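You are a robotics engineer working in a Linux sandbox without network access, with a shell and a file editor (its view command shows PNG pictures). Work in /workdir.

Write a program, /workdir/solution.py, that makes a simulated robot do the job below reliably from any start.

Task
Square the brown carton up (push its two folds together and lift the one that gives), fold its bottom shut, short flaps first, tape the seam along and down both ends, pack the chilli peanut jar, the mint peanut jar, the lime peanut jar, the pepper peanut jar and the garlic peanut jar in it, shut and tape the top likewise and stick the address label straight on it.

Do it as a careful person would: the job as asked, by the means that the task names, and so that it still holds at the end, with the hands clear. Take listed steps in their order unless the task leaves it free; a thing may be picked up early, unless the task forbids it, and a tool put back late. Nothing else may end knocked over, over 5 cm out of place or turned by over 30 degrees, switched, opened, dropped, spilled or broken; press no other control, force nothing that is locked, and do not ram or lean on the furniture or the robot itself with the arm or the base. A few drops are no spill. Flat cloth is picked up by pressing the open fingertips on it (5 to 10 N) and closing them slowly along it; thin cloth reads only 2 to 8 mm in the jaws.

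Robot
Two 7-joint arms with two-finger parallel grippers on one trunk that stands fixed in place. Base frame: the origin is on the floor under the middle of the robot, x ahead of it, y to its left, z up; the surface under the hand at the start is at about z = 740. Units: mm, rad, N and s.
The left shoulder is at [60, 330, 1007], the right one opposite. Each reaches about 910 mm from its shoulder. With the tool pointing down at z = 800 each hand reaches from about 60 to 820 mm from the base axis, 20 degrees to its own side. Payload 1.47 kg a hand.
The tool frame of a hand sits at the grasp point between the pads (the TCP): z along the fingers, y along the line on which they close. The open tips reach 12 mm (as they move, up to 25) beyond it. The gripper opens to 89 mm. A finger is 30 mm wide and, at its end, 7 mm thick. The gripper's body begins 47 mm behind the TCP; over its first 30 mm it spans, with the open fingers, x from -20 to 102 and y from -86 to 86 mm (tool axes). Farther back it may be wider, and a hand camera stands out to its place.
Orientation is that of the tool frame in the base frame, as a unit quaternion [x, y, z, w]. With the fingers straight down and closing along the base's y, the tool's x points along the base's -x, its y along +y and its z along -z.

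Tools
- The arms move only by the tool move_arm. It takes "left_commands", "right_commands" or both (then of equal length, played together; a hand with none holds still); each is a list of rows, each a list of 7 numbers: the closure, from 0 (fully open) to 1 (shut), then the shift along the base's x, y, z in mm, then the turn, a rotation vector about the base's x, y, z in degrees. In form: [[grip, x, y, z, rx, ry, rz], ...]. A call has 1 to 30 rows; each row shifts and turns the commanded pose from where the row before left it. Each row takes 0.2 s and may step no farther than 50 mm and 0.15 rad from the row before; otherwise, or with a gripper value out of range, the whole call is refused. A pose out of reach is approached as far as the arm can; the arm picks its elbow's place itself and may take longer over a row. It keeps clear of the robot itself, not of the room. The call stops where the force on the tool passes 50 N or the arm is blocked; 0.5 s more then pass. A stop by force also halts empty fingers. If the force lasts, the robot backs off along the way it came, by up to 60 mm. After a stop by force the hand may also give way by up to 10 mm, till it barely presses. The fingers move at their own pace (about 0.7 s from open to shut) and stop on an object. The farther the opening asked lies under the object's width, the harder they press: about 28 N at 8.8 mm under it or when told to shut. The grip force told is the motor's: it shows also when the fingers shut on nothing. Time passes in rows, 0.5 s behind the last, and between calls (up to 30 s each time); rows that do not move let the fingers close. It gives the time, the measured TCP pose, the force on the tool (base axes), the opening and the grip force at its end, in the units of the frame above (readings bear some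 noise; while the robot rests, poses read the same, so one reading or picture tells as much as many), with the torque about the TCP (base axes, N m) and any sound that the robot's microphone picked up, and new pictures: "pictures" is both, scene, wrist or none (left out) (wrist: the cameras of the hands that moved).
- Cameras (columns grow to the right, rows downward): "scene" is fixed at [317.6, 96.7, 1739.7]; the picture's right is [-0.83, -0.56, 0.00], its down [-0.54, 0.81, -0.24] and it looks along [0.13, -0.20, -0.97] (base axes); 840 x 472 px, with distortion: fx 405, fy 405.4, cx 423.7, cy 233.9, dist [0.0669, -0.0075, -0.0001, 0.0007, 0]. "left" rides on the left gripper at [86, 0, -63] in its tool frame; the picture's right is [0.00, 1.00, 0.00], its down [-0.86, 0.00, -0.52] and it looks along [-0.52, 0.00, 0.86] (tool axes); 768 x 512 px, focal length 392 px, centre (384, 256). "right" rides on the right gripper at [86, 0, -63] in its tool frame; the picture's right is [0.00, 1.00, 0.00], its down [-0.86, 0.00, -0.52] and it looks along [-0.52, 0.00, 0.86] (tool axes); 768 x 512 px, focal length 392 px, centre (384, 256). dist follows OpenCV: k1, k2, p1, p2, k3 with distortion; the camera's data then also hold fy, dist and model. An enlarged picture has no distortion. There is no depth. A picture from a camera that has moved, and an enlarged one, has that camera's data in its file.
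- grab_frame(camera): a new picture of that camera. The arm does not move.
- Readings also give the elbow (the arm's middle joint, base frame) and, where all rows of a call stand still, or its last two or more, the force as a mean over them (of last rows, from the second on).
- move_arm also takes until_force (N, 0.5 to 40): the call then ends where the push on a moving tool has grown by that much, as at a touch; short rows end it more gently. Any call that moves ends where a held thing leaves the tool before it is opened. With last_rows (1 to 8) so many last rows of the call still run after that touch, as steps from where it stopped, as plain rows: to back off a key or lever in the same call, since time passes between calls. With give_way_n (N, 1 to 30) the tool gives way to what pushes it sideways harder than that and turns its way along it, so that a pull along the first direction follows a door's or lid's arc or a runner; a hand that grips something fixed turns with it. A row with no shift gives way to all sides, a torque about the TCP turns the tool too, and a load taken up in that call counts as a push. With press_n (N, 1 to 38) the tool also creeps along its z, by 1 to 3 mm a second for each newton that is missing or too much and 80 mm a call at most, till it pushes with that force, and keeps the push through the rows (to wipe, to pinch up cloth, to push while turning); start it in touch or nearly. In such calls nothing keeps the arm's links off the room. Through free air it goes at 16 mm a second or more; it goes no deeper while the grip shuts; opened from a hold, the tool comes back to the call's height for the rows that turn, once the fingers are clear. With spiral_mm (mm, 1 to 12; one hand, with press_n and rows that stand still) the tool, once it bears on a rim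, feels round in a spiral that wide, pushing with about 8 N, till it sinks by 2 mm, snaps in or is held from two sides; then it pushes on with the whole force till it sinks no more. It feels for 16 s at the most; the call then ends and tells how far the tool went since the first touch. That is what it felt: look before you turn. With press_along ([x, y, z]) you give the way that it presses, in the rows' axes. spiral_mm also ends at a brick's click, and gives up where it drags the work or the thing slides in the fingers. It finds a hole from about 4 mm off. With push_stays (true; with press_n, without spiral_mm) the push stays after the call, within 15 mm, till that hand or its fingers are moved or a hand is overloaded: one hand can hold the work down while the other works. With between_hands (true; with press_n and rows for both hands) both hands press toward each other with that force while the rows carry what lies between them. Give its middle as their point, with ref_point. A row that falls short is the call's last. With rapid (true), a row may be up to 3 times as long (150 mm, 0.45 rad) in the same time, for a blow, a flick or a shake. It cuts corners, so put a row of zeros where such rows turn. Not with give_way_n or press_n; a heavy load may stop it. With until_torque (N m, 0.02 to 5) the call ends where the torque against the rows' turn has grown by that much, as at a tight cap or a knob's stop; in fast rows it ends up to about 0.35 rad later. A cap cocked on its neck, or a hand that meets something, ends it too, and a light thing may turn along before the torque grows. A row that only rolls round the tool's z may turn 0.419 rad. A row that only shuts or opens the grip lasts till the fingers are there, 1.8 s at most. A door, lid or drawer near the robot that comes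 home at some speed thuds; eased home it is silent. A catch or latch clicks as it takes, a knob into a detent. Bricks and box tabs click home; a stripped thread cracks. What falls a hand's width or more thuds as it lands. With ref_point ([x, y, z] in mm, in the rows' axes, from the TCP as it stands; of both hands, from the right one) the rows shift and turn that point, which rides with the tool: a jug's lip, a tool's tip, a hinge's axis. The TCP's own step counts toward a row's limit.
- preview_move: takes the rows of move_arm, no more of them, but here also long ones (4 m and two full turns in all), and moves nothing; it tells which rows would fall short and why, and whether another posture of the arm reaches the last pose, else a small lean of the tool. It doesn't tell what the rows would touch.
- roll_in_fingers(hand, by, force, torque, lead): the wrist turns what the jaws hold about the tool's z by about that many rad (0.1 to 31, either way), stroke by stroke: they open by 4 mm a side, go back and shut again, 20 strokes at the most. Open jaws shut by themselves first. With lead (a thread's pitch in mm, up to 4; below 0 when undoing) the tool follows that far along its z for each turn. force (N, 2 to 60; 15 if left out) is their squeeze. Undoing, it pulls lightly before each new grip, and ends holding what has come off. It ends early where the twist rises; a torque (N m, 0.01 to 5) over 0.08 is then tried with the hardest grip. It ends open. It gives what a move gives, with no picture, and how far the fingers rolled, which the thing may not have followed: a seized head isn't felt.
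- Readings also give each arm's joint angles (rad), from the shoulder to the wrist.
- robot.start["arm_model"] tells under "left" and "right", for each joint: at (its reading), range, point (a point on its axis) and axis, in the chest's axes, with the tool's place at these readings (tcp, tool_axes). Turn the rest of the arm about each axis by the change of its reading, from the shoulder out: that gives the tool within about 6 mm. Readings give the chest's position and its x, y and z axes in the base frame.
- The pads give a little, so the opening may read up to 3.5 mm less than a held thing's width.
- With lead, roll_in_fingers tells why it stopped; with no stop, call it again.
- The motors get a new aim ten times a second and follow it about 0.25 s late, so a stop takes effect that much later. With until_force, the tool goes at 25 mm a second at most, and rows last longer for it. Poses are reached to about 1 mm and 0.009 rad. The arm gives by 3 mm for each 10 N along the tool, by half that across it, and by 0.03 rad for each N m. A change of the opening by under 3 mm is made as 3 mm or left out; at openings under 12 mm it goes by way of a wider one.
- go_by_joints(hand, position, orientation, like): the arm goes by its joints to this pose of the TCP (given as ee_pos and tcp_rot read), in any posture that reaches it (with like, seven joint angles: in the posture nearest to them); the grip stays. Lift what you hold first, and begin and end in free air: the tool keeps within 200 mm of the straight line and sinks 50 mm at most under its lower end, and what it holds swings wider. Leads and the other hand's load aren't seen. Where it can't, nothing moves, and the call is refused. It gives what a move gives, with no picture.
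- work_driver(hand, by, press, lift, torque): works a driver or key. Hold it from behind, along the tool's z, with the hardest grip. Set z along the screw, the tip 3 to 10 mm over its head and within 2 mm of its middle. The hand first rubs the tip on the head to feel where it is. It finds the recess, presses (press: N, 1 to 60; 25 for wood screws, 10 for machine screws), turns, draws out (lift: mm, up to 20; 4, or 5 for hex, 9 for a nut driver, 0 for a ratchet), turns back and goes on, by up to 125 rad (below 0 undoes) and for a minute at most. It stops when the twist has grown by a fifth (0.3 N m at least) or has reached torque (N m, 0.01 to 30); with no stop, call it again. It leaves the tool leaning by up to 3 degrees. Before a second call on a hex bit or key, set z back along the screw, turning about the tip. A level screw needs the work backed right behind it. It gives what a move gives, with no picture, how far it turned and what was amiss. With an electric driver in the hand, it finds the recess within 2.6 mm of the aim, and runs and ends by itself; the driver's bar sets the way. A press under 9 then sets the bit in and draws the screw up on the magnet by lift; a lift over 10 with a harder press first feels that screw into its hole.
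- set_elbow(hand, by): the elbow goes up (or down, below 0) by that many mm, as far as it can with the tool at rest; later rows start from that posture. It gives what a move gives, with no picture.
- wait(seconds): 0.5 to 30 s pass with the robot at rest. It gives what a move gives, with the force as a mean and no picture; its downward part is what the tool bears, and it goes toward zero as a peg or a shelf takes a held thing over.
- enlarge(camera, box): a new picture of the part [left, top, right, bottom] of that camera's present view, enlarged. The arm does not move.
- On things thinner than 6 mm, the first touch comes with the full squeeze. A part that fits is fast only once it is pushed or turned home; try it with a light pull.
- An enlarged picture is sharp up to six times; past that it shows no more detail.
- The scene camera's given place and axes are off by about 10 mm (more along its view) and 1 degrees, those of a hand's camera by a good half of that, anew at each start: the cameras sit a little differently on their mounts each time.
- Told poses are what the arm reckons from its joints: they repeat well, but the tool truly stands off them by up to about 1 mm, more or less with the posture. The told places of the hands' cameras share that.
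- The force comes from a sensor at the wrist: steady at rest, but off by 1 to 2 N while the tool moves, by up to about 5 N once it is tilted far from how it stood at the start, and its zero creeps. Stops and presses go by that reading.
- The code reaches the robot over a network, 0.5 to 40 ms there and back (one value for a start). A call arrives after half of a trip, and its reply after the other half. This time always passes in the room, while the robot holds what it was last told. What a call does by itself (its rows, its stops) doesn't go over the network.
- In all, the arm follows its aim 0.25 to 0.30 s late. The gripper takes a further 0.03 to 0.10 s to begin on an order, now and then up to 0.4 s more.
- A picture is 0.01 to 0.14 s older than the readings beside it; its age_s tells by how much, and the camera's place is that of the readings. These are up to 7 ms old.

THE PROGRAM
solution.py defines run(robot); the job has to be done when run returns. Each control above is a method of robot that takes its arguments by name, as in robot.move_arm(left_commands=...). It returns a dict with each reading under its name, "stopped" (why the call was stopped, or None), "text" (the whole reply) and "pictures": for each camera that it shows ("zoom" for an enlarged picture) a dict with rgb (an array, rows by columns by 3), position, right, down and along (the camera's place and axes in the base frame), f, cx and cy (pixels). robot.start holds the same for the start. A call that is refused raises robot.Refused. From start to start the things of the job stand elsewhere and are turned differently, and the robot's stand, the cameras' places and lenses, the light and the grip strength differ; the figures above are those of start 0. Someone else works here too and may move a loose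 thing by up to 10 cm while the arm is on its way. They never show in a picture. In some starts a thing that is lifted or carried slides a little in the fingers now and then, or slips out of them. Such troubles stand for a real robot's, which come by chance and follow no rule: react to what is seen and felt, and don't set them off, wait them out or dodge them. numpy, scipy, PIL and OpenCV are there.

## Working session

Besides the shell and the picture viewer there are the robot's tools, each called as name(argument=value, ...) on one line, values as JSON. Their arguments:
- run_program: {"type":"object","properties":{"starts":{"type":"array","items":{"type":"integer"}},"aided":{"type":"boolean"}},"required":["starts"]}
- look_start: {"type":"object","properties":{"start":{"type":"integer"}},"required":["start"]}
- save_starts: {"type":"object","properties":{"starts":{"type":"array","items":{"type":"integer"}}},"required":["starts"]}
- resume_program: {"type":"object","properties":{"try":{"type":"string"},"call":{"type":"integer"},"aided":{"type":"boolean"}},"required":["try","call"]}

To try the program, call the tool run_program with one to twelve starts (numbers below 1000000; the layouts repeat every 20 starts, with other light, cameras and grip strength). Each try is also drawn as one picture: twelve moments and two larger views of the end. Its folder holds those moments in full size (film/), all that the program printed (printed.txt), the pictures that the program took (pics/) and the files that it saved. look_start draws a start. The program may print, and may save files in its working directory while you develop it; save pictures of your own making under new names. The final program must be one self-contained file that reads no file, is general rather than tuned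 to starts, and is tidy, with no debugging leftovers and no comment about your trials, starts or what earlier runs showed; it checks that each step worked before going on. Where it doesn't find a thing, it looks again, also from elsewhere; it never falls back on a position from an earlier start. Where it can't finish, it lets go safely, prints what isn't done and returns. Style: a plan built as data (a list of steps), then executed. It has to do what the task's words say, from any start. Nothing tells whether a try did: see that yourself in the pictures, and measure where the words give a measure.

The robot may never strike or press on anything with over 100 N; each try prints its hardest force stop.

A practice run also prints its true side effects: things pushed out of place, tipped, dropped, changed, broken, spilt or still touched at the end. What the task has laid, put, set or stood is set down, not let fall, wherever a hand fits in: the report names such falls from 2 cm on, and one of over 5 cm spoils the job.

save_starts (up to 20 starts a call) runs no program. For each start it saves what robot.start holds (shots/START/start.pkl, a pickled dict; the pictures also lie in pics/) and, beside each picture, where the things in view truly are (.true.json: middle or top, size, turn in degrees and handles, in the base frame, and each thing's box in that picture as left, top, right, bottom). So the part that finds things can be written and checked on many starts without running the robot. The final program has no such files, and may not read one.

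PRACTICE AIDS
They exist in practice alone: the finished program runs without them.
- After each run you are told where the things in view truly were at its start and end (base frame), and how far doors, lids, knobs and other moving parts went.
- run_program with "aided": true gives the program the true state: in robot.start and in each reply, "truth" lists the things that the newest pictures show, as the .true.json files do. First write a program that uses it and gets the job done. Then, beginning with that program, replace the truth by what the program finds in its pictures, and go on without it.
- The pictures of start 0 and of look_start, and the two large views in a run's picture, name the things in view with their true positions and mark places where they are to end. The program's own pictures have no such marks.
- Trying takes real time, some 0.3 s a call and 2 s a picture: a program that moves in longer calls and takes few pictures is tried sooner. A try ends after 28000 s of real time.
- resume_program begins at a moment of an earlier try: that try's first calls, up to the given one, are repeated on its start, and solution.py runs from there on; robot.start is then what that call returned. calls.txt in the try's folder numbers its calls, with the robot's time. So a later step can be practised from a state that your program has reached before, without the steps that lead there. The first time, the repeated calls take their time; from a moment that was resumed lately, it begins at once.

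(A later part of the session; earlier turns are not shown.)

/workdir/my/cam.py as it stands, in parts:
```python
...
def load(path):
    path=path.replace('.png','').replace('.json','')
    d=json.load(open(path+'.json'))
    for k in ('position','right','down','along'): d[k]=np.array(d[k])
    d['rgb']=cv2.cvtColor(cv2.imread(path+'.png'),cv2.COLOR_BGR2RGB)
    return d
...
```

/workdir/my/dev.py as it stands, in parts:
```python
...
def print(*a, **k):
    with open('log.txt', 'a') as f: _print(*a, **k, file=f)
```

```bash
cd /workdir; for r in 023_start15 024_start15; do echo "=== $r"; sed -n '/^def print/,$p' runs/$r/solution.py; done; ls runs; cat my/cam.py my/mont.py
```

```text
=== 023_start15
def print(*a, **k):
    with open('log.txt', 'a') as f: _print(*a, **k, file=f)
def run(robot):
    robot=Log(robot)
    b = Bot(robot)
    b.grip={'left':1,'right':1}
    def look(c='scene'): robot.grab_frame(camera=c); robot.carton()
    def RR(g): return rx(g-90)@rz(-270)@DOWN
    def Rp(y,z,g): return tip(V(475,y,z),RR(g),(-15,0,24.5))
    def Lp(y,z,lean=12): return tip(V(475,y,z),rx(lean)@rz(180)@DOWN,(0,6.5,24.5))
    b.go(right=[(V(475,-400,1000),rz(-120)@DOWN),Rp(-439,900,72),Rp(-439,743,72)], left=[(V(475,50,1000),rz(90)@DOWN),Lp(0,900),Lp(0,742.5)]); b.show()
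    def C(th): return -430+min(135,220*(1-cosd(th)))
    def R(th,sq):
        g=np.interp(th,[0,35,60,90],[72,72,88,120])
        return Rp(C(th)-1+sq,743+np.interp(th,[10,60,90],[0,4,11]),g)
    def A(th,rho):
        return Lp(C(th)+190+(230-rho)*cosd(th)+3,743+(230-rho)*sind(th)-np.interp(th,[0,50,70],[9,7,8]),np.interp(th,[50,90],[12,2]))
    rho=9; sq=9
    for k in range(3):
        b.go(right=[R(2,sq)],left=[A(2,rho)],step=3,hold=1); f=b.force('left')[1]; b.show(f'{sq:.1f}')
        if k<2: sq+=0.5*(18-f); rho=sq
    want=lambda th: np.interp(th,[10,20,40,60,80,90,110,130],[14,10,5,5,6,6,5,4])
    for th in range(10,91,10):
        sq=np.interp(th,[10,40],[sq,3])
        b.go(right=[R(th-5,sq),R(th,sq)],left=[A(th-5,rho),A(th,rho)],step=10,hold=1)
        f=b.force('left')@V(0,cosd(th),sind(th)); ft=-b.force('left')@V(0,-sind(th),cosd(th))
        rho+=0.5*(want(th+10)-f); b.show(f'{th} rho {rho:.1f} fr {f:.1f} ft {ft:.1f}')
    look()
    c=C(90)
    def T(th,dz): return Rp(c+135+230*cosd(th),743+230*sind(th)+2+dz,122)
    p,_=b.cmd['right']; b.go(right=[(p+V(0,-25,15),None),(p+V(0,-50,260),None),T(90,25)]); b.show('over')
    b.go(right=[T(90,-10)],step=4,until_force=3); b.show('top'); dz=b.cmd['right'][0][2]-T(90,0)[0][2]; print(dz)
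    p,_=b.cmd['left']; b.go(left=[(p+V(0,30,15),None),(p+V(0,90,15),None)],hold=2); b.show('left off'); look()
    for th in (100,110,120,127,115,100,91):
        b.go(right=[T(th,dz)],step=10,hold=1); b.show(th,['right']); dz+=0.25*(b.force('right')[2]-4)
        if th in (127,91): look()
    def side(h,c,psi,half,lam=35):
        s=1 if h=='left' else -1
        R=ry(psi)@rx(-s*(90-lam))@rz(180)@DOWN
        return tip(np.array(c)+V(0,s*half,0),R,(0,s*6.5,24.5))
    M=V(475,c+95,858)
    b.go(left=[side('left',M+V(0,0,60),-40,130),side('left',M,-40,110),side('left',M,-40,98)],hold=1); b.show('left at wall')
    p,_=b.cmd['right']; b.go(right=[(p+V(0,0,30),None),(p+V(0,-200,30),None)],hold=2); look()
    b.go(right=[side('right',M+V(0,0,100),-40,140),side('right',M,-40,110)],hold=1); look()
    def both(c,psi,half): return dict(left=[side('left',c,psi,half)],right=[side('right',c,psi,half)])
    half=96
    for k in range(3):
        b.go(**both(M,-40,half),step=4,hold=1); b.show(half); half-=0.5*(7-b.force('left')[1])
    look()
    b.go(**both(M+V(0,0,80),-40,half),step=15,hold=1); b.show('lifted'); look()
    for psi in (-10,20,50):
        b.go(**both(M+V(0,0,80),psi,half),turn=0.08,hold=1); b.show(psi); look()
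    b.go(**both(V(490,-150,938),50,half),step=15,hold=1)
    b.go(**both(V(490,-150,889),50,half),step=8,hold=1); b.show('down'); look()
    b.go(**both(V(490,-150,889),50,120),step=8,hold=5); look()
    b.go(**both(V(490,-150,1050),50,200),hold=5); look()
=== 024_start15
def print(*a, **k):
    with open('log.txt', 'a') as f: _print(*a, **k, file=f)
def run(robot):
    robot=Log(robot)
    b = Bot(robot)
    b.grip={'left':1,'right':1}
    def look(c='scene'): robot.grab_frame(camera=c); robot.carton()
    def RR(g): return rx(g-90)@rz(-270)@DOWN
    c=-295
    def T(th,dz): return tip(V(475,c+135+230*cosd(th),743+230*sind(th)+2+dz),RR(122),(15,0,24.5))
    b.go(right=[T(90,12)],hold=1); f0=b.force('right')
    b.go(right=[T(90,-10)],step=4,until_force=3); b.show('top'); dz=b.cmd['right'][0][2]-T(90,0)[0][2]-3; print(dz)
    b.go(right=[T(90,dz)],hold=1); b.show('pressed')
    p,_=b.cmd['left']; b.go(left=[(p+V(0,30,15),None),(p+V(0,90,15),None)],hold=2); b.show('left off'); look()
    for th in (100,110,120,127,115,100,91):
        b.go(right=[T(th,dz)],step=10,hold=1); b.show(th,['right']); dz+=0.25*((b.force('right')-f0)[2]-5)
        if th in (127,91): look()
    def side(h,c,psi,half,lam=35):
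        s=1 if h=='left' else -1
        R=ry(psi)@rx(-s*(90-lam))@rz(180)@DOWN
        return tip(np.array(c)+V(0,s*half,0),R,(0,s*6.5,24.5))
    M=V(475,c+95,858)
    b.go(left=[side('left',M+V(0,0,60),-40,130),side('left',M,-40,110)],hold=1); fl=b.force('left')
    b.go(left=[side('left',M,-40,97)],step=4,hold=1); b.show('left at wall')
    p,_=b.cmd['right']; b.go(right=[(p+V(0,0,30),None),(p+V(0,-200,30),None)],hold=2); look()
    b.go(right=[side('right',M+V(0,0,100),-40,140),side('right',M,-40,110)],hold=1); look()
    def both(c,psi,half): return dict(left=[side('left',c,psi,half)],right=[side('right',c,psi,half)])
    half=96
    for k in range(3):
        b.go(**both(M,-40,half),step=4,hold=1); b.show(half); half-=0.5*(7-(b.force('left')-fl)[1])
    look()
    b.go(**both(M+V(0,0,80),-40,half),step=15,hold=1); b.show('lifted'); look()
    for psi in (-10,20,50):
        b.go(**both(M+V(0,0,80),psi,half),turn=0.08,hold=1); b.show(psi); look()
    b.go(**both(V(490,-150,938),50,half),step=15,hold=1)
    b.go(**both(V(490,-150,889),50,half),step=8,hold=1); b.show('down'); look()
    b.go(**both(V(490,-150,889),50,120),step=8,hold=5); look()
    b.go(**both(V(490,-150,1050),50,200),hold=5); look()
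002_start15
003_start15
004_start15
005_start15
006_start15
007_start15
008_start15
009_start15
010_start15
011_start15
012_start15
013_start15
014_start15
015_start15
016_start15
017_start15
018_start15
019_start15
020_start15
021_start15
022_start15
023_start15
024_start15
025_start15
026_start15
027_start15
028_start15
029_start15
030_start15
031_start15
032_start15
033_start15
034_start15
035_start15
036_start15
037_start15
038_start15
039_start1
039_start12
039_start15
039_start3
039_start6
039_start8
import json,cv2,numpy as np
def load(path):
    path=path.replace('.png','').replace('.json','')
    d=json.load(open(path+'.json'))
    for k in ('position','right','down','along'): d[k]=np.array(d[k])
    d['rgb']=cv2.cvtColor(cv2.imread(path+'.png'),cv2.COLOR_BGR2RGB)
    return d
def ray(c,u,v):
    x=(u-c['cx'])/c['f']; y=(v-c['cy'])/c.get('fy',c['f'])
    if 'dist' in c:
        p=cv2.undistortPoints(np.array([[[x,y]]],float),np.eye(3),np.array(c['dist']))[0,0]; x,y=p
    return c['along']+x*c['right']+y*c['down']
def hit(c,u,v,val,ax=2):
    d=ray(c,u,v); return c['position']+d*(val-c['position'][ax])/d[ax]
def proj(c,P):
    q=np.atleast_2d(P)-c['position']; z=q@c['along']; x=q@c['right']/z; y=q@c['down']/z
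    if 'dist' in c:
        k=c['dist']; r2=x*x+y*y; g=1+k[0]*r2+k[1]*r2*r2
        x,y=x*g+2*k[2]*x*y+k[3]*(r2+2*x*x),y*g+k[2]*(r2+2*y*y)+2*k[3]*x*y
    return np.stack([c['cx']+c['f']*x,c['cy']+c.get('fy',c['f'])*y],-1)
def ortho(c,o,eu,ev,W,H,s,grid=10):
    """plane o + u eu + v ev, u in 0..W, v in 0..H mm; s px per mm"""
    u,v=np.meshgrid(np.arange(int(W*s))/s,np.arange(int(H*s))/s)
    P=np.array(o)+u.reshape(-1,1)*np.array(eu)+v.reshape(-1,1)*np.array(ev)
    p=proj(c,P).reshape(u.shape+(2,)).astype(np.float32)-0.5
    im=cv2.remap(c['rgb'][:,:,::-1].copy(),p[...,0],p[...,1],cv2.INTER_CUBIC)
    if grid:
        ov=im.copy()
        iu=np.argmax(np.abs(eu)); iv=np.argmax(np.abs(ev))
        for k in range(0,int(W),grid):
            cv2.line(ov,(int(k*s),0),(int(k*s),im.shape[0]),(255,255,0),1)
            if k%(2*grid)==0: cv2.putText(im,str(int(o[iu]+k*eu[iu])),(int(k*s)+2,12),0,0.4,(0,0,255),1);cv2.putText(ov,str(int(o[iu]+k*eu[iu])),(int(k*s)+2,12),0,0.4,(0,0,255),1)
        for k in range(0,int(H),grid):
            cv2.line(ov,(0,int(k*s)),(im.shape[1],int(k*s)),(255,255,0),1)
            if k%(2*grid)==0: cv2.putText(im,str(int(o[iv]+k*ev[iv])),(2,int(k*s)-2),0,0.4,(0,0,255),1);cv2.putText(ov,str(int(o[iv]+k*ev[iv])),(2,int(k*s)-2),0,0.4,(0,0,255),1)
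        im=cv2.addWeighted(im,0.75,ov,0.25,0)
    return im
import sys,cv2,numpy as np
def mont(files,out,cols=2,w=None):
    ims=[cv2.imread(f) if isinstance(f,str) else f for f in files]
    if w: ims=[cv2.resize(i,(w,int(i.shape[0]*w/i.shape[1])),interpolation=cv2.INTER_AREA) for i in ims]
    H=max(i.shape[0] for i in ims);W=max(i.shape[1] for i in ims)
    rows=(len(ims)+cols-1)//cols
    M=np.zeros((rows*H,cols*W,3),np.uint8)
    for k,i in enumerate(ims):
        M[k//cols*H:k//cols*H+i.shape[0],k%cols*W:k%cols*W+i.shape[1]]=i
    cv2.imwrite(out,M)
if __name__=='__main__':
    mont(sys.argv[4:],sys.argv[1],int(sys.argv[2]),int(sys.argv[3]) or None)
```

View /workdir/start0/pics/000_scene.png

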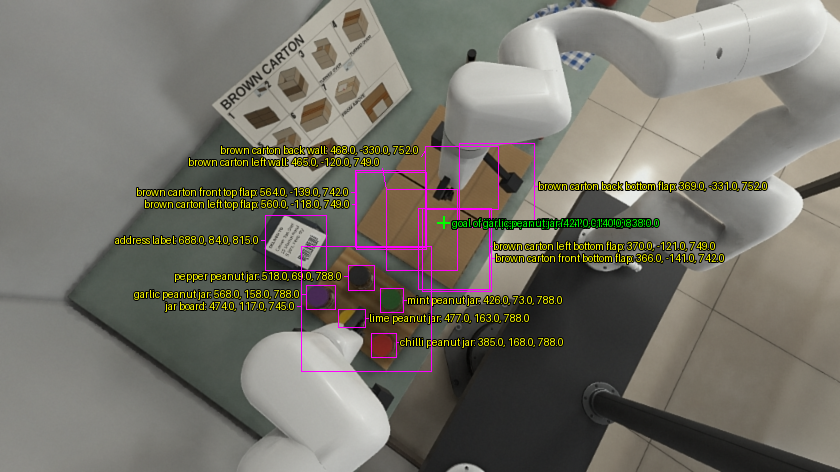

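```bash
cd /workdir; for r in 036_start15 038_start15 039_start15; do echo "=== $r"; sed -n '/^def run/,$p' runs/$r/solution.py; done; cat runs/038_start15/log.txt | cut -c1-200 | tail -50; cat my/t5.py
```

```text
=== 036_start15
def run(robot):
    robot=Log(robot)
    b = Bot(robot)
    b.grip={'left':1,'right':1}
    def look(c='scene'): robot.grab_frame(camera=c); robot.carton()
    def rel(d,s=0,yaw=0,cur=0,psi=0,**k):
        c=(b.cmd['left'][0]+b.cmd['right'][0])/2; n=4 if yaw else 1
        b.go(**{h:[(c+d*i/n+rz(yaw*i/n)@(b.cmd[h][0]-c)+rz(cur)@V(0,s*sg,0),rz(cur)@ry(psi)@rz(-cur)@rz(yaw*i/n)@b.cmd[h][1]) for i in range(1,n+1)] for h,sg in (('left',1),('right',-1))},**k)
    rel(V(-60,10,0),yaw=28,step=15,turn=0.07); rel(V(0,0,-49),step=8,hold=1); rel(V(0,0,0),28,cur=28,step=8,hold=2); b.sync(); rel(V(0,0,40),15,cur=28,psi=-40); rel(V(0,0,130),30,cur=28,hold=1); b.sync(); look()
    K=Box((430,-140,933.5),31) if 'DRY' in globals() else true_box(robot,933.5)
    print(K.c,K.R[:,0]*100)
    try: fold(b,K,look)
    except RuntimeError: b.show('STOP'); look()
    robot.grab_frame(camera='right')
=== 038_start15
def run(robot):
    robot=Log(robot)
    b = Bot(robot)
    b.grip={'left':0.505,'right':1}
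    def look(c='scene'): robot.grab_frame(camera=c); robot.carton()
    K=Box((457,-97,933.5),14)
    def GF(*a): return pressed(K,*a)
    f0=V(0.6,0.7,-3.0)
    def sh(tag): print(tag,'F',K.R.T@(b.force('right')-f0),'T',np.round(100*K.R.T@(b.torque('right'))),'w',b.last['right_grip_width'],'left',b.force('left'))
    try:
        p,R=b.cmd['left']; p=p+V(0,0,-5); K0=K; K=Box((520,-110,933.5),28); Q=K.R@K0.R.T
        ok(b.go(left=[(p,R),(K.c+Q@(p-K0.c),Q@R)],right=[pressed(K0,45,17,11,0,8),GF(45,17,11,0,8)],step=6,turn=0.03,hold=2)); sh('dragged'); look()
        p=b.cmd['left'][0]
        b.go(left=[(p+V(0,0,10),None)]); b.go(right=[GF(45,17,11,0,8)]); p=b.cmd['left'][0]
        Rl=rx(-35)@rz(90)@DOWN
        ok(b.go(left=[(p+V(0,0,25),None),K.at((-50,85,45),rx(-35)@DOWN,(0,0,24.5),0),K.at((-30,70,35),Rl,(0,0,24.5),0),K.at((-30,70,-3),Rl,(15,0,24.5),0)],step=10,hold=2)); sh('left aside'); look('left')
        for x,t in ((20,13),(-10,15),(-50,18),(-100,25),(-118,30)):
            ok(b.go(right=[GF(x,17,t,0,7)],step=8,turn=0.04)); sh(x)
        look(); look('left')
    except RuntimeError: b.show('STOP'); look()
=== 039_start15
def run(robot):
    robot=Log(robot)
    b = Bot(robot)
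    def look(c='scene'): robot.grab_frame(camera=c); robot.carton()
    def fit():
        look('right')
        if 'red tape gun' not in robot.seen: look()
        if 'red tape gun' not in robot.seen: return
        t=robot.truth['red tape gun']; p=b.pos('right'); R=b.rot('right')
        h=R.T@(V(*t['handles'][0])-p); c=R.T@(V(*t['centre'])-p); v=c-h
        al=np.degrees(np.arctan2(v[2],-v[0])); Rg=ry(-al)@DOWN
        print('   alpha %.1f'%al,'g',-Rg@h,'twist %.1f'%(np.degrees(np.arctan2((Rg@v)[1],(Rg@v)[0])-np.arctan2(17,94))),'force',b.last['right_finger_force'])
    try:
        ok(b.go(right=[cam_pose(V(500,-545,770),330,0,0)+(0.4,)],hold=2)); look('right')
        t=robot.truth.get('red tape gun',{'handles':[[411,-552,769]],'yaw':0}); H=V(*t['handles'][0]); G=rz(t['yaw'])
        R0=G@ry(-24)@DOWN; g0=H+G@V(45,0,1)
        ok(b.go(right=[(g0+V(-10,0,70),R0),(g0+V(0,0,15),R0)],hold=1)); b.show('above',['right']); look('right')
        ok(b.go(right=[(g0,R0)],step=5,hold=1)); b.show('at gun',['right'])
        b.setgrip('right',1); b.show('gripped',['right']); fit()
        for z in (15,40,100):
            ok(b.go(right=[(g0+V(0,0,z),R0)],step=8,hold=3)); b.show(z,['right']); fit()
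        ok(b.go(right=[(g0+V(0,0,200),R0),(g0+V(0,60,230),rx(45)@R0),(g0+V(0,100,230),rx(90)@R0)],step=25,turn=0.1,hold=3)); b.show('rolled',['right']); fit()
    except RuntimeError: b.show('STOP'); look()
   [1 move_arm] heard: rip, rip
dragged F [-1.2  0.3 12.1] T [ 7. 41.  8.] w 21.9 left [-3.9 -0.8  7.1]
   carton [445.0, -29.0, 885.0] yaw -162.0 tilt 91 inside [476.0, -121.0, 929.0] yaw -162.0  Bb=90 Fb=90 Lb=90 Rb=90 Bw=92 Lw=88 Rw=88 | gun [576.0, -79.0, 1096.0] yaw 24.0 tilt 89 h [[547.0, -94.0, 1
   [3 move_arm] stopped in row 1 (left hand): the held thing left the tool; the commanded pose is now the measured one
left aside F [0.3 0.2 4.7] T [-10.  13.  10.] w 21.9 left [-5.  -3.4 33.5]
   carton [440.0, -15.0, 886.0] yaw -162.0 tilt 90 inside [471.0, -106.0, 931.0] yaw -162.0  Bb=90 Fb=90 Lb=90 Rb=90 Ft=0 Lw=88 Rw=88 | gun [576.0, -79.0, 1098.0] yaw 27.0 tilt 90 h [[547.0, -95.0, 11
20 F [ 0.  -0.4  3.6] T [-16.  23.  10.] w 21.9 left [-5.1 -3.  33.7]
-10 F [ 0.1 -0.3  3.1] T [-10.  12.   7.] w 21.9 left [-5.3 -2.6 33.6]
-50 F [ 0.9 -0.   6.3] T [-11.  -1.  12.] w 21.9 left [-4.9 -2.5 33.8]
   [11 move_arm] heard: snap
-100 F [ 0.8 -0.4  7.7] T [-13. -22.   8.] w 21.9 left [-5.2 -2.7 34. ]
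-118 F [ 0.2 -0.3  7.3] T [-17. -21.   8.] w 21.9 left [-5.2 -2.5 34. ]
   carton [440.0, -14.0, 886.0] yaw -162.0 tilt 90 inside [471.0, -106.0, 931.0] yaw -162.0  Bb=90 Fb=90 Lb=90 Rb=90 Ft=0 Lw=88 Rw=88 | gun [386.0, -179.0, 1098.0] yaw 28.0 tilt 90 h [[332.0, -208.0, 
   carton [440.0, -14.0, 886.0] yaw -162.0 tilt 90 inside [471.0, -106.0, 931.0] yaw -162.0  Bb=90 Fb=90 Lb=90 Rb=90 Ft=0 Lw=88 Rw=88 | gun [386.0, -179.0, 1098.0] yaw 28.0 tilt 90 h [[331.0, -208.0, 
from seq import *
def tape(c,yaw,h1,h2,draws=None):
    K=Box(c,yaw)
    G=lambda x,z,t,y=0: gun_at(K.c+K.R@V(x,y,z),K.R@GT(t))+(22,)
    def Lh(u,v,az,lean,spin,w=0): return K.at((u,v,5),rz(az)@ry(lean)@rz(spin)@DOWN,(0,0,24))+(w,)
    A=Lh(*h1); B=Lh(*h2)
    P=[(A,G(150,-65,-38)),(A,G(124,5,-35)),(A,G(112,15,0)),(A,G(30,17,0)),(B,G(30,17,0)),(B,G(-118,17,30)),(B,G(-124,0,72)),(B,G(-124,-60,75)),(B,G(-130,-60,33)),(B,G(-165,20,25))]
    r=evaluate([dict(left=a,right=b) for a,b in P],gun=True,extra={'box':(K.c-V(0,0,100),(118,98,100),K.R)})
    if draws and r: draw(r,draws,[(K.c-V(0,0,100),(118,98,100),K.R)],True)
if __name__=='__main__':
  for yaw in (-35,-45):
    for c in ((500,-120),(530,-120),(515,-150)):
      for z in (933.5,838):
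        print(yaw,c,z,end=' '); tape(c+(z,),yaw,(-60,0,180,20,-90),(-40,70,90,35,180))
```

```bash
cd /workdir; ls shots/15 shots/15/pics; python3 - <<'E'
import json
d=json.load(open('shots/15/pics/000_scene.true.json')) if False else None
import glob
for f in glob.glob('shots/15/**/*.true.json',recursive=True):
    print(f)
f=[f for f in glob.glob('shots/15/**/*.true.json',recursive=True) if 'scene' in f][0]
for t in json.load(open(f)) if isinstance(json.load(open(f)),list) else json.load(open(f)).get('things'): print(t)
E
```

```text
shots/15:
pics
start.pkl

shots/15/pics:
000_left.json
000_left.png
000_left.true.json
000_right.json
000_right.png
000_right.true.json
000_scene.json
000_scene.png
000_scene.true.json
shots/15/pics/000_scene.true.json
shots/15/pics/000_right.true.json
shots/15/pics/000_left.true.json
{'name': 'brown carton', 'centre': [475.0, -125.0, 742.0], 'size': [230.0, 101.0, 4.0], 'yaw': -90.0, 'tilt': 0, 'foot_top_z': [740.0, 743.0]}
{'name': 'chilli peanut jar', 'centre': [373.0, 166.0, 788.0], 'size': [52.0, 52.0, 76.0], 'yaw': -99.0, 'tilt': 0, 'foot_top_z': [750.0, 826.0], 'box': [377, 355, 386, 373]}
{'name': 'brown carton inside', 'top': [430.0, -125.0, 838.0], 'size': [218.0, 178.0], 'yaw': -90.0}
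{'name': 'mint peanut jar', 'centre': [419.0, 74.0, 788.0], 'size': [52.0, 52.0, 76.0], 'yaw': -90.0, 'tilt': 0, 'foot_top_z': [750.0, 826.0], 'box': [373, 301, 399, 326]}
{'name': 'lime peanut jar', 'centre': [465.0, 166.0, 788.0], 'size': [52.0, 52.0, 76.0], 'yaw': -81.0, 'tilt': 0, 'foot_top_z': [750.0, 826.0], 'box': [328, 319, 357, 340]}
{'name': 'pepper peanut jar', 'centre': [511.0, 74.0, 788.0], 'size': [52.0, 52.0, 76.0], 'yaw': -99.0, 'tilt': 0, 'foot_top_z': [750.0, 826.0], 'box': [343, 273, 370, 300]}
{'name': 'garlic peanut jar', 'centre': [557.0, 166.0, 788.0], 'size': [52.0, 52.0, 76.0], 'yaw': -90.0, 'tilt': 0, 'foot_top_z': [750.0, 826.0], 'box': [298, 290, 329, 316]}
{'name': 'address label', 'centre': [669.0, 85.0, 815.0], 'size': [91.0, 114.0, 0.0], 'yaw': -90.0, 'tilt': 0, 'foot_top_z': [814.0, 816.0], 'box': [270, 212, 334, 273]}
{'name': 'brown carton left bottom flap', 'centre': [380.0, -105.0, 749.0], 'handles': [[340.0, -136.0, 750.0]], 'moves': 'turns', 'axis': [0.0, -1.0, 0.03], 'pivot': [428.0, -105.0, 749.0], 'now': 0.0, 'shut_open': [90.0, 0.0], 'box': [410, 231, 491, 312]}
{'name': 'brown carton front bottom flap', 'centre': [376.0, -125.0, 742.0], 'handles': [[336.0, -88.0, 742.0]], 'moves': 'turns', 'axis': [0.0, 1.0, 0.0], 'pivot': [424.0, -125.0, 742.0], 'now': 0.0, 'shut_open': [90.0, 0.0], 'box': [413, 233, 501, 314]}
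{'name': 'brown carton left wall', 'centre': [475.0, -105.0, 749.0], 'moves': 'turns', 'axis': [-1.0, 0.0, 0.0], 'pivot': [475.0, -200.0, 751.0], 'now': 2.0, 'shut_open': [90.0, 0.0], 'box': [381, 204, 460, 286]}
{'name': 'jar board', 'centre': [465.0, 120.0, 745.0], 'size': [180.0, 260.0, 10.0], 'yaw': -90.0, 'tilt': 0, 'foot_top_z': [740.0, 750.0], 'box': [292, 253, 427, 389]}
{'name': 'brown carton back bottom flap', 'centre': [376.0, -315.0, 752.0], 'handles': [[336.0, -352.0, 752.0]], 'moves': 'turns', 'axis': [0.0, -1.0, 0.0], 'pivot': [424.0, -315.0, 752.0], 'now': 0.0, 'shut_open': [90.0, 0.0], 'box': [470, 180, 550, 254]}
{'name': 'brown carton back wall', 'centre': [475.0, -315.0, 752.0], 'moves': 'turns', 'axis': [-1.0, 0.0, 0.0], 'pivot': [475.0, -430.0, 750.0], 'now': 178.0, 'shut_open': [90.0, 0.0], 'box': [432, 168, 476, 227]}
{'name': 'brown carton left top flap', 'centre': [570.0, -105.0, 749.0], 'handles': [[610.0, -105.0, 749.0]], 'moves': 'turns', 'axis': [0.0, 1.0, -0.03], 'pivot': [522.0, -105.0, 749.0], 'now': 0.0, 'shut_open': [90.0, 0.0], 'box': [354, 182, 432, 259]}
{'name': 'brown carton front top flap', 'centre': [574.0, -125.0, 742.0], 'handles': [[614.0, -125.0, 742.0]], 'moves': 'turns', 'axis': [0.0, -1.0, 0.0], 'pivot': [526.0, -125.0, 742.0], 'now': 0.0, 'shut_open': [90.0, 0.0], 'box': [353, 180, 432, 255]}
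```

```bash
cd /workdir; python3 - <<'E'
import json,glob
for s in range(20):
    T={}
    for c in ('scene','left','right'):
        for t in json.load(open(f'shots/{s}/pics/000_{c}.true.json')): T[t['name']]=t
    f=lambda n:(T[n].get('centre') or T[n].get('top'),T[n]['yaw']) if n in T else None
    print(s,f('brown carton'),T.get('brown carton',{}).get('size'),f('jar board'),f('address label'),[tuple(T[n]['centre'][:2]) for n in T if 'peanut' in n])
E
cat my/t9.py | head -50; cat my/plan.py | head -40
```

```text
from seq import *
import itertools
def side(h,c,yaw,psi,half,lam,spin,w):
    s=1 if h=='left' else -1
    R=rz(yaw)@ry(psi)@rx(-s*(90-lam))@rz(spin)@DOWN
    ax=R[:,1] if spin%180==0 else R[:,0]; e=6.5 if spin%180==0 else 15
    n=rz(yaw)@V(0,s,0); off=-np.sign(ax@n)*ax*e
    return (V(*c)+n*half-off-R[:,2]*reach(w),R,w)
for h in ('left','right'):
  for spin,w,lam in ((180,0,35),(180,0,48),(0,0,35),(0,0,48),(90 if h=='left' else -90,44,33),(-90 if h=='left' else 90,44,50)):
    for p0 in (-40,-55):
      print(h,spin,lam,p0,end=' ')
      P=[side(h,(470,-200,z),0,psi,118,lam,spin,w) for z,psi in ((837,p0),(900,p0),(900,p0+90),(812,p0+90))]
      evaluate([{h:p} for p in P])
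import sys; sys.path.insert(0,'/workdir/my')
from kin import *
from base import *
from mont import mont
Q0={'left':np.array([0.466,-0.337,-0.098,2.079,-0.033,1.398,-2.761]),'right':np.array([1.421,-0.49,-0.848,2.121,-0.368,1.374,-2.431])}
rng=np.random.default_rng(0)
def sols(h,p,R,n=60):
    out=[]
    for i in range(n):
        q=LO+(HI-LO)*rng.random(7); q[1]=rng.uniform(-1,1); q[3]=rng.uniform(.5,2.5)
        q,e=ik(h,p,R,q,it=50)
        if e<1: out.append(q)
    return out
def follow(h,q,poses,k=0.0,pref=None):
    out=[]
    for p,R in poses:
        a,B,_,_=fk(h,q); rv=Rot.from_matrix(R@B.T).as_rotvec(); n=int(max(np.linalg.norm(p-a)/40,np.linalg.norm(rv)/.15))+1
        for i in range(1,n+1):
            pp,RR=a+(p-a)*i/n,Rot.from_rotvec(rv*i/n).as_matrix()@B
            if k: q,e=ik(h,pp,RR,q,it=3,k=k,pref=pref)
            q,e=ik(h,pp,RR,q)
        out.append((q,e))
    return out
def worst(c):
    k=min(c,key=lambda n:c[n][0]); return (k,)+c[k]
np.set_printoptions(precision=2,suppress=True,linewidth=200)Traceback (most recent call last):
  File "<stdin>", line 5, in <module>
TypeError: string indices must be integers, not 'str'
```

```bash
cd /workdir; cut -c1-170 runs/023_start15/log.txt | head -24; cut -c1-170 runs/024_start15/log.txt | head -48
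```

```text
 l p[474.3   0.1 768.8] F[ 0.4  0.2 -0.3] T[-2.  5.  1.] w0.0 r p[ 475.3 -445.6  771.4] F[ 0.   0.  -0.6] T[-4.  0.  0.] w0.0
9.0 l p[476.4  -7.  766.8] F[-1.7 14.3  4. ] T[25. 13. -7.] w0.0 r p[ 474.2 -436.6  771.9] F[  0.  -14.    0.9] T[-24.  -2.   3.] w0.0
10.8 l p[476.5  -7.1 766.8] F[-1.7 15.7  4.8] T[ 26.  14. -12.] w0.0 r p[ 474.2 -436.5  771.9] F[ -0.4 -17.6   1. ] T[-31.  -5.   5.] w0.0
12.0 l p[476.6  -7.2 766.8] F[-2.3 17.7  5.6] T[ 33.  13. -13.] w0.0 r p[ 474.1 -436.4  771.9] F[ -0.1 -19.9   1.2] T[-33.  -1.   5.] w0.0
10 rho 7.6 fr 18.8 ft 3.6 l p[477.6  -4.4 794.3] F[ 0.4 19.1 -0.3] T[ 39.   7. -15.] w0.0 r p[ 473.1 -433.2  770.4] F[  0.  -19.   -0.5] T[-38.  -1.   3.] w0.0
20 rho 4.1 fr 14.5 ft 3.1 l p[477.5  -5.1 835.7] F[ 0.2 14.7  2.1] T[ 28.   7. -11.] w0.0 r p[ 473.3 -423.9  770.6] F[ -0.2 -15.5  -0.6] T[-39.  -3.   3.] w0.0
30 rho 1.3 fr 10.7 ft 2.7 l p[476.7  -5.7 874.3] F[-0.1 10.6  3. ] T[17.  7. -9.] w0.0 r p[ 473.7 -409.4  771.6] F[  0.  -11.6  -0.4] T[-31.  -3.   3.] w0.0
40 rho -0.2 fr 7.9 ft 2.4 l p[476.6  -6.4 910. ] F[0.2 7.6 3.3] T[14. 10. -5.] w0.0 r p[ 473.9 -389.   771.8] F[-0.4 -8.8 -0.6] T[-23.  -3.   3.] w0.0
50 rho -0.6 fr 5.8 ft 1.9 l p[476.1  -7.5 940.4] F[0.2 5.2 3.2] T[10. 12. -5.] w0.0 r p[ 473.9 -363.9  772.1] F[ 0.2 -6.8 -0.2] T[-17.   0.  -2.] w0.0
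60 rho -1.1 fr 6.4 ft 1.7 l p[476.8  -8.1 964.4] F[0.  4.7 4.7] T[10.  9. -3.] w0.0 r p[ 474.4 -334.7  771.4] F[-0.1 -6.5 -0.2] T[-18.   0.  -2.] w0.0
70 rho -1.2 fr 6.3 ft 1.6 l p[476.2 -18.9 981.8] F[-0.3  3.7  5.4] T[ 5.  2. -1.] w0.0 r p[ 474.6 -313.6  771.3] F[ 0.  -5.9  0.1] T[-16.  -1.   1.] w0.0
80 rho -1.8 fr 7.2 ft 1.5 l p[476.1 -58.3 993.5] F[-0.5  2.7  6.8] T[0. 0. 3.] w0.0 r p[ 475.1 -315.   769.7] F[ 0.3 -2.   0.4] T[-9.  4.  0.] w0.0
90 rho -1.5 fr 4.8 ft 1.0 l p[475.9 -97.7 997. ] F[0.5 1.  4.8] T[-2. -3.  1.] w0.0 r p[ 475.2 -317.8  768.9] F[-1.1 -0.7  3.5] T[-10.   3.  -1.] w0.0
   carton [476.0, -101.0, 858.0] yaw 89.0 tilt 91 inside [431.0, -197.0, 857.0] yaw 89.0  Bb=0 Lb=0 Rb=0 Bt=0 Lt=0 Bw=85 Lw=95 Rw=95
over l p[475.9 -97.7 997.2] F[0.5 0.5 4.8] T[ 0. -1. -5.] w0.0 r p[ 475.1 -185.1 1012.5] F[0.3 0.2 0.4] T[-6.  2.  3.] w0.0
   [17 move_arm] stopped in row 4 (right hand): the force on the tool changed by as much as was asked; the commanded pose now lies on the row's line, as far along as the 
top l p[475.8 -97.3 997.9] F[-0.1  0.4  0.9] T[ 1. -1. -1.] w0.0 r p[ 474.6 -185.2 1006.3] F[0.  0.5 1.3] T[-9.  4.  2.] w0.0
18.47161060766564
left off l p[ 476.2   -7.1 1012.6] F[-0.3  0.  -0.3] T[-1. -5. -1.] w0.0 r p[ 474.8 -185.2 1006.2] F[0.1 0.  0.7] T[-6.  1.  1.] w0.0
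   carton [477.0, 0.0, 799.0] yaw -90.0 tilt 30 inside [432.0, -47.0, 883.0] yaw -90.0  Bb=0 Fb=-0 Lb=0 Bt=0 Ft=-0 Lt=0 Bw=150 Lw=30
100 r p[ 475.8 -226.  1002.5] F[0.2 0.3 0.8] T[-10.   4.   2.] w0.0
110 r p[ 475.9 -264.7  991.4] F[0.1 0.3 0.9] T[-10.   1.   1.] w0.0
120 r p[ 475.8 -300.8  974.1] F[0.1 0.2 0.6] T[-7.  2.  2.] w0.0
127 r p[ 475.6 -324.6  958.1] F[0.1 0.3 0.7] T[-9.  3.  2.] w0.0
   [2 move_arm] stopped in row 5 (right hand): the force on the tool changed by as much as was asked; the commanded pose now lies on the row's line, as far along as the t
top l p[475.9 -97.6 997.6] F[0.2 0.6 0.8] T[-1.  2.  0.] w0.0 r p[ 474.8 -160.5 1005.9] F[-0.1  0.2  1.3] T[-6.  1.  1.] w0.0
-0.8259673193305161
pressed l p[475.9 -97.4 997.6] F[0.5 0.7 0.9] T[0. 0. 0.] w0.0 r p[ 474.9 -160.2 1005.7] F[-2.  -0.2  6.2] T[-3.  7.  2.] w0.0
left off l p[ 475.7   -7.7 1012.5] F[-0.1  0.   0. ] T[-1. -2.  0.] w0.0 r p[ 475.3 -160.1 1005.8] F[-1.3  1.   6.2] T[-7.  4.  2.] w0.0
   carton [476.0, -100.0, 859.0] yaw 107.0 tilt 90 inside [431.0, -197.0, 858.0] yaw 107.0  Bb=0 Fb=-0 Lb=0 Bt=0 Ft=0 Lt=0 Bw=90 Lw=90
100 r p[ 475.4 -200.4 1002.1] F[-1.1  0.   5.8] T[-7.  8.  4.] w0.0
110 r p[ 475.2 -239.3  991.3] F[-1.5 -1.   6.1] T[-15.   3.  -1.] w0.0
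120 r p[ 475.2 -275.8  973.5] F[-1.  -1.1  3.9] T[-13.   4.   1.] w0.0
127 r p[ 475.3 -298.9  956.7] F[ 0.5 -0.8  2.3] T[-9.  2.  2.] w0.0
   carton [475.0, -171.0, 835.0] yaw 90.0 tilt 128 inside [430.0, -247.0, 775.0] yaw 90.0  Bb=0 Fb=-0 Lb=0 Bt=0 Ft=0 Lt=0 Bw=52 Lw=128
115 r p[ 474.9 -257.8  980.5] F[ 0.  -0.1  2.2] T[-8.  3.  3.] w0.0
100 r p[ 475.8 -201.2 1000.6] F[-1.2 -0.7  6.3] T[-10.   6.   0.] w0.0
91 r p[ 475.6 -164.9 1005.5] F[-1.5 -0.3  8.8] T[-7.  9.  2.] w0.0
   carton [476.0, -106.0, 858.0] yaw 91.0 tilt 93 inside [431.0, -202.0, 853.0] yaw 91.0  Bb=0 Fb=-0 Lb=0 Bt=0 Ft=0 Lt=0 Bw=87 Lw=93
left at wall l p[469.1 -79.  864.4] F[-1.4 -1.3  2.5] T[38.  5. 24.] w0.0 r p[ 475.6 -164.8 1005.5] F[-1.4 -0.1  9. ] T[-9. 11.  3.] w0.0
   carton [476.0, -104.0, 858.0] yaw 90.0 tilt 92 inside [431.0, -200.0, 856.0] yaw 90.0  Fb=-0 Lb=0 Rb=0 Ft=0 Lt=0 Bw=88 Lw=92 Rw=92
   carton [476.0, -103.0, 859.0] yaw 90.0 tilt 91 inside [431.0, -200.0, 857.0] yaw 90.0  Bb=0 Fb=-0 Lb=0 Bt=0 Ft=0 Bw=89 Lw=91 Rw=91
96 l p[469.4 -79.2 864.1] F[-0.9  0.1  2.1] T[38.  7. 24.] w0.0 r p[ 468.8 -321.2  866. ] F[ 0.6 -1.3  1.1] T[-20.  14.  11.] w0.0
93.25 l p[469.8 -79.5 864.2] F[-1.7  3.8  3.4] T[39.  6. 26.] w0.0 r p[ 468.8 -320.7  866.1] F[ 0.7 -5.4  0.7] T[-23.  16.  10.] w0.0
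92.35 l p[469.8 -79.6 864.2] F[-1.5  4.5  3.3] T[37.  3. 28.] w0.0 r p[ 468.8 -320.7  865.9] F[ 0.8 -6.   2.2] T[-18.  16.  12.] w0.0
   carton [476.0, -104.0, 858.0] yaw -90.0 tilt 89 inside [431.0, -200.0, 861.0] yaw -90.0  Bb=0 Fb=-0 Lb=0 Bt=0 Ft=0 Bw=91 Lw=89 Rw=89
lifted l p[470.9 -79.4 943.4] F[-1.   4.9  2. ] T[44.  3. 32.] w0.0 r p[ 469.2 -320.   945.3] F[ 0.5 -6.5  0.5] T[-25.  17.   8.] w0.0
   carton [478.0, -103.0, 938.0] yaw -92.0 tilt 88 inside [432.0, -199.0, 941.0] yaw -92.0  Bb=0 Fb=-0 Lb=0 Bt=0 Ft=0 Bw=92 Lw=88 Rw=88
-10 l p[475.4 -79.6 945.3] F[-1.   5.6  1.5] T[42. -3. 24.] w0.0 r p[ 473.2 -320.2  947.6] F[ 0.4 -6.5  0.9] T[-29.   2.  13.] w0.0
   carton [478.0, -103.0, 937.0] yaw -175.0 tilt 87 inside [441.0, -199.0, 964.0] yaw -175.0  Bb=0 Fb=-0 Lb=0 Bt=0 Ft=0 Bw=93 Lw=87 Rw=87
20 l p[479.6 -79.5 944.8] F[-1.1  6.2  1.4] T[ 40. -20.  16.] w0.0 r p[ 477.4 -320.3  946.3] F[ 0.2 -6.5  0.7] T[-27.   2.  15.] w0.0
   carton [478.0, -103.0, 936.0] yaw -177.0 tilt 88 inside [459.0, -199.0, 978.0] yaw -177.0  Bb=0 Fb=-0 Lb=0 Bt=0 Ft=0 Bw=93 Lw=87 Rw=87
50 l p[482.5 -79.4 941.6] F[-0.8  6.5  1.1] T[ 35. -17.   9.] w0.0 r p[ 481.2 -320.4  943.7] F[ 0.5 -6.3  1.2] T[-23.  -8.  24.] w0.0
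   carton [477.0, -103.0, 935.0] yaw -177.0 tilt 89 inside [482.0, -200.0, 980.0] yaw -177.0  Bb=0 Fb=-0 Lb=0 Bt=0 Ft=0 Bw=94 Lw=86 Rw=86
down l p[498.3 -30.3 894.3] F[-1.5  7.5  3. ] T[ 36. -24.   8.] w0.0 r p[ 496.4 -270.8  894.7] F[ 0.5 -7.   1. ] T[-22. -10.  23.] w0.0
   carton [493.0, -54.0, 887.0] yaw -178.0 tilt 90 inside [497.0, -150.0, 932.0] yaw -178.0  Bb=0 Fb=-0 Lb=0 Bt=0 Ft=0 Bw=94 Lw=86 Rw=86
   carton [491.0, -54.0, 886.0] yaw -177.0 tilt 90 inside [497.0, -150.0, 931.0] yaw -177.0  Bb=0 Fb=-0 Lb=0 Bt=0 Ft=0 Bw=94 Lw=86 Rw=86
   carton [491.0, -54.0, 886.0] yaw -177.0 tilt 90 inside [497.0, -150.0, 931.0] yaw -177.0  Bb=0 Fb=-0 Lb=0 Rb=0 Bt=0 Ft=0 Bw=94 Lw=86
```

```bash
cd /workdir; python3 - <<'E'
import json,glob
for s in range(20):
    T={}
    for c in ('scene','left','right'):
        d=json.load(open(f'shots/{s}/pics/000_{c}.true.json'))
        if not isinstance(d,list): d=d['things']
        for t in d: T[t['name']]=t
    f=lambda n:(tuple(int(x) for x in T[n].get('centre')),int(T[n]['yaw'])) if n in T else None
    print(s,f('brown carton'),f('jar board'),f('address label'),[tuple(int(x) for x in T[n]['centre'][:2]) for n in T if 'peanut' in n])
E
```

```text
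0 ((465, -140, 742), -89) ((474, 117, 745), -93) ((688, 84, 815), -83) [(385, 168), (426, 73), (477, 163), (518, 69), (568, 158)]
1 ((506, -117, 742), -86) None ((690, 71, 815), -91) [(387, 189), (418, 91), (478, 175), (509, 77), (569, 161)]
2 ((467, -127, 742), -84) None ((697, 82, 815), -84) [(382, 171), (418, 74), (473, 161), (509, 65), (565, 151)]
3 ((448, -147, 742), -100) ((465, 120, 745), -90) ((683, 87, 815), -87) [(373, 166), (419, 74), (465, 166), (511, 74), (557, 166)]
4 ((490, -135, 742), -79) ((459, 122, 745), -96) ((681, 124, 815), -91) [(373, 177), (409, 81), (464, 168), (501, 72), (556, 159)]
5 ((506, -149, 742), -85) ((456, 125, 745), -89) ((696, 90, 815), -98) [(363, 168), (411, 77), (455, 171), (503, 80), (547, 173)]
6 ((448, -125, 742), -79) ((443, 122, 745), -92) ((691, 98, 815), -87) [(353, 171), (395, 77), (445, 168), (487, 74), (537, 164)]
7 ((500, -157, 742), -89) ((455, 120, 745), -97) ((683, 86, 815), -84) [(369, 176), (404, 79), (461, 165), (495, 69), (552, 154)]
8 ((444, -131, 742), -84) None ((673, 81, 815), -96) [(347, 170), (389, 76), (439, 166), (481, 72), (531, 162)]
9 ((469, -143, 742), -87) ((467, 118, 745), -88) ((682, 132, 815), -108) [(374, 161), (423, 71), (466, 164), (515, 74), (558, 167)]
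10 ((477, -149, 742), -65) None ((694, 107, 815), -114) [(372, 175), (411, 80), (464, 168), (503, 73), (556, 161)]
11 ((483, -135, 742), -77) ((450, 126, 745), -97) ((702, 68, 815), -88) [(364, 183), (399, 86), (456, 171), (490, 75), (547, 160)]
12 ((493, -118, 742), -90) None ((699, 108, 815), -58) [(362, 178), (404, 84), (454, 174), (496, 80), (546, 170)]
13 ((463, -138, 742), -101) ((471, 118, 745), -87) ((669, 78, 815), -81) [(377, 159), (428, 70), (469, 164), (520, 75), (561, 169)]
14 ((452, -151, 742), -76) ((435, 120, 745), -90) ((695, 72, 815), -90) [(343, 166), (389, 74), (435, 166), (481, 74), (527, 166)]
15 ((475, -125, 742), -90) ((465, 120, 745), -90) ((669, 85, 815), -90) [(373, 166), (419, 74), (465, 166), (511, 74), (557, 166)]
16 ((475, -125, 742), -90) ((465, 120, 745), -90) ((669, 85, 815), -90) [(373, 166), (419, 74), (465, 166), (511, 74), (557, 166)]
17 ((475, -125, 742), -90) None ((669, 85, 815), -90) [(373, 166), (419, 74), (465, 166), (511, 74), (557, 166)]
18 ((475, -125, 742), -90) ((465, 120, 745), -90) ((669, 85, 815), -90) [(373, 166), (419, 74), (465, 166), (511, 74), (557, 166)]
19 ((475, -125, 742), -90) ((465, 120, 745), -90) ((669, 85, 815), -90) [(373, 166), (419, 74), (465, 166), (511, 74), (557, 166)]
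```

```bash
cd /workdir; python3 - <<'E'
import json,numpy as np
np.set_printoptions(precision=2,suppress=True)
for r,ns in (('023_start15',(1,2,3,14,16)),('024_start15',(2,17,20,24,28,34,36)),('039_start15',(1,3,6))):
    S=[json.loads(l) for l in open(f'runs/{r}/states.jsonl')]
    for n in ns:
        s=S[n-1]; print(r,n,s['call'],np.array(s['left_ee_pos']),np.array(s['left_joint angles']),np.array(s['right_ee_pos']),np.array(s['right_joint angles']))
E
grep -h "stopped" runs/*/log.txt | sed 's/.*stopped/stopped/; s/row [0-9]*/row N/' | cut -c1-260 | sort | uniq -c | sort -rn | head -20; grep -h -o "heard: .*" runs/*/log.txt | sort | uniq -c; python3 -c "
import json
S=[json.loads(l) for l in open('/workdir/runs/038_start15/states.jsonl')]
print([k for k in S[0]]); print([(s['stopped'],s.get('heard'),s.get('sound')) for s in S])"
```

```text
023_start15 1 move_arm [474.4  10.2 941.3] [ 0.54  0.27  0.2   1.77 -0.21  1.21  0.49] [ 475.2 -436.2  942.8] [ 0.17 -0.19 -0.3   2.35 -0.4   0.91  1.13]
023_start15 2 move_arm [474.3   0.1 768.8] [ 0.61  0.57  0.13  1.84 -0.3   0.9   0.93] [ 475.3 -445.6  771.4] [ 0.1   0.25 -0.28  2.42 -0.54  0.49  1.88]
023_start15 3 move_arm [476.4  -7.  766.8] [ 0.63  0.61  0.13  1.78 -0.3   0.94  0.95] [ 474.2 -436.6  771.9] [ 0.12  0.24 -0.28  2.42 -0.55  0.51  1.93]
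023_start15 14 move_arm [475.9 -97.7 997. ] [ 0.65  0.46  0.21  1.35 -0.12  1.37  0.87] [ 475.2 -317.8  768.9] [-0.3   0.29  0.13  2.35  0.74  0.75  0.79]
023_start15 16 move_arm [475.9 -97.7 997.2] [ 0.65  0.46  0.21  1.35 -0.12  1.37  0.87] [ 475.1 -185.1 1012.5] [-0.17 -0.18  0.23  2.18  0.65  1.19  1.37]
024_start15 2 move_arm [475.9 -97.6 997.6] [ 0.65  0.46  0.21  1.35 -0.12  1.37  0.87] [ 474.8 -160.5 1005.9] [-0.14 -0.18  0.27  2.2   0.67  1.13  1.39]
024_start15 17 move_arm [469.2 -79.1 864.4] [ 0.53  0.29  0.17  2.25  2.38  0.58 -1.96] [ 475.2 -365.1 1030.6] [-0.33 -0.09 -0.04  2.01  0.52  1.46  1.08]
     15 stopped in row N (right hand): the force on the tool changed by as much as was asked; the commanded pose now lies on the row's line, as far along as the tool got
      4 stopped in row N (right hand): the force on the tool passed its limit at 60 N (the readings are from after the stop); the commanded pose is now the measured one
      3 stopped in row N (right hand): the force on the tool passed its limit at 62 N (the readings are from after the stop); the commanded pose is now the measured one
      3 stopped in row N (left hand): the held thing left the tool; the commanded pose is now the measured one
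      3 stopped in row N (left hand): the arm was blocked (forearm on something outside); the commanded pose is now the measured one
      2 stopped in row N (right hand): the held thing left the tool; the commanded pose is now the measured one
      2 stopped in row N (left hand): the force on the tool passed its limit at 50 N (the readings are from after the stop); the commanded pose is now the measured one
      2 stopped in row N (left hand): the arm was blocked (hand on something outside); the commanded pose is now the measured one
      1 stopped in row N (right hand): the force on the tool passed its limit at 72 N (the readings are from after the stop); the commanded pose is now the measured one
      1 stopped in row N (right hand): the force on the tool passed its limit at 67 N (the readings are from after the stop); the commanded pose is now the measured one
      1 stopped in row N (right hand): the force on the tool passed its limit at 65 N (the readings are from after the stop); the commanded pose is now the measured one
      1 stopped in row N (right hand): the force on the tool passed its limit at 64 N (the readings are from after the stop); the commanded pose is now the measured one
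      1 stopped in row N (right hand): the force on the tool passed its limit at 58 N (the readings are from after the stop); the commanded pose is now the measured one
      1 stopped in row N (right hand): the force on the tool passed its limit at 57 N (the readings are from after the stop); the commanded pose is now the measured one
      1 stopped in row N (right hand): the force on the tool passed its limit at 55 N (the readings are from after the stop); the commanded pose is now the measured one
      1 stopped in row N (right hand): the force on the tool passed its limit at 53 N (the readings are from after the stop); the commanded pose is now the measured one
      1 stopped in row N (right hand): the force on the tool passed its limit at 52 N (the readings are from after the stop); the commanded pose is now the measured one
      1 stopped in row N (left hand): the force on the tool passed its limit at 60 N (the readings are from after the stop); the commanded pose is now the measured one
      1 stopped in row N (left hand): the force on the tool passed its limit at 52 N (the readings are from after the stop); the commanded pose is now the measured one
      1 stopped in row N (left hand): the force on the tool passed its limit at 51 N (the readings are from after the stop); the commanded pose is now the measured one
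      9 heard: rip
      1 heard: rip, rip
      1 heard: snap
['n', 'call', 'stopped', 'time', 'left_ee_pos', 'left_tcp_rot', 'left_contact_force', 'left_mean force', 'left_wrist_torque', 'left_grip_width', 'left_finger_force', 'left_joint angles', 'left_elbow', 'right_ee_pos', 'right_tcp_rot', 'right_contact_force', 'right_mean force', 'right_wrist_torque', 'right_grip_width', 'right_finger_force', 'right_joint angles', 'right_elbow', "left joints allow a turn about the tool's z of", "right joints allow a turn about the tool's z of", 'chest position', 'chest axes', 'heard', 'truth']
[(None, 'rip, rip', None), (None, None, None), ('stopped in row 1 (left hand): the held thing left the tool; the commanded pose is now the measured one', None, None), (None, None, None), (None, None, None), (None, None, None), (None, None, None), (None, None, None), (None, None, None), (None, None, None), (None, 'snap', None), (None, None, None), (None, None, None), (None, None, None)]Traceback (most recent call last):
  File "<stdin>", line 6, in <module>
KeyError: 'left_ee_pos'
```

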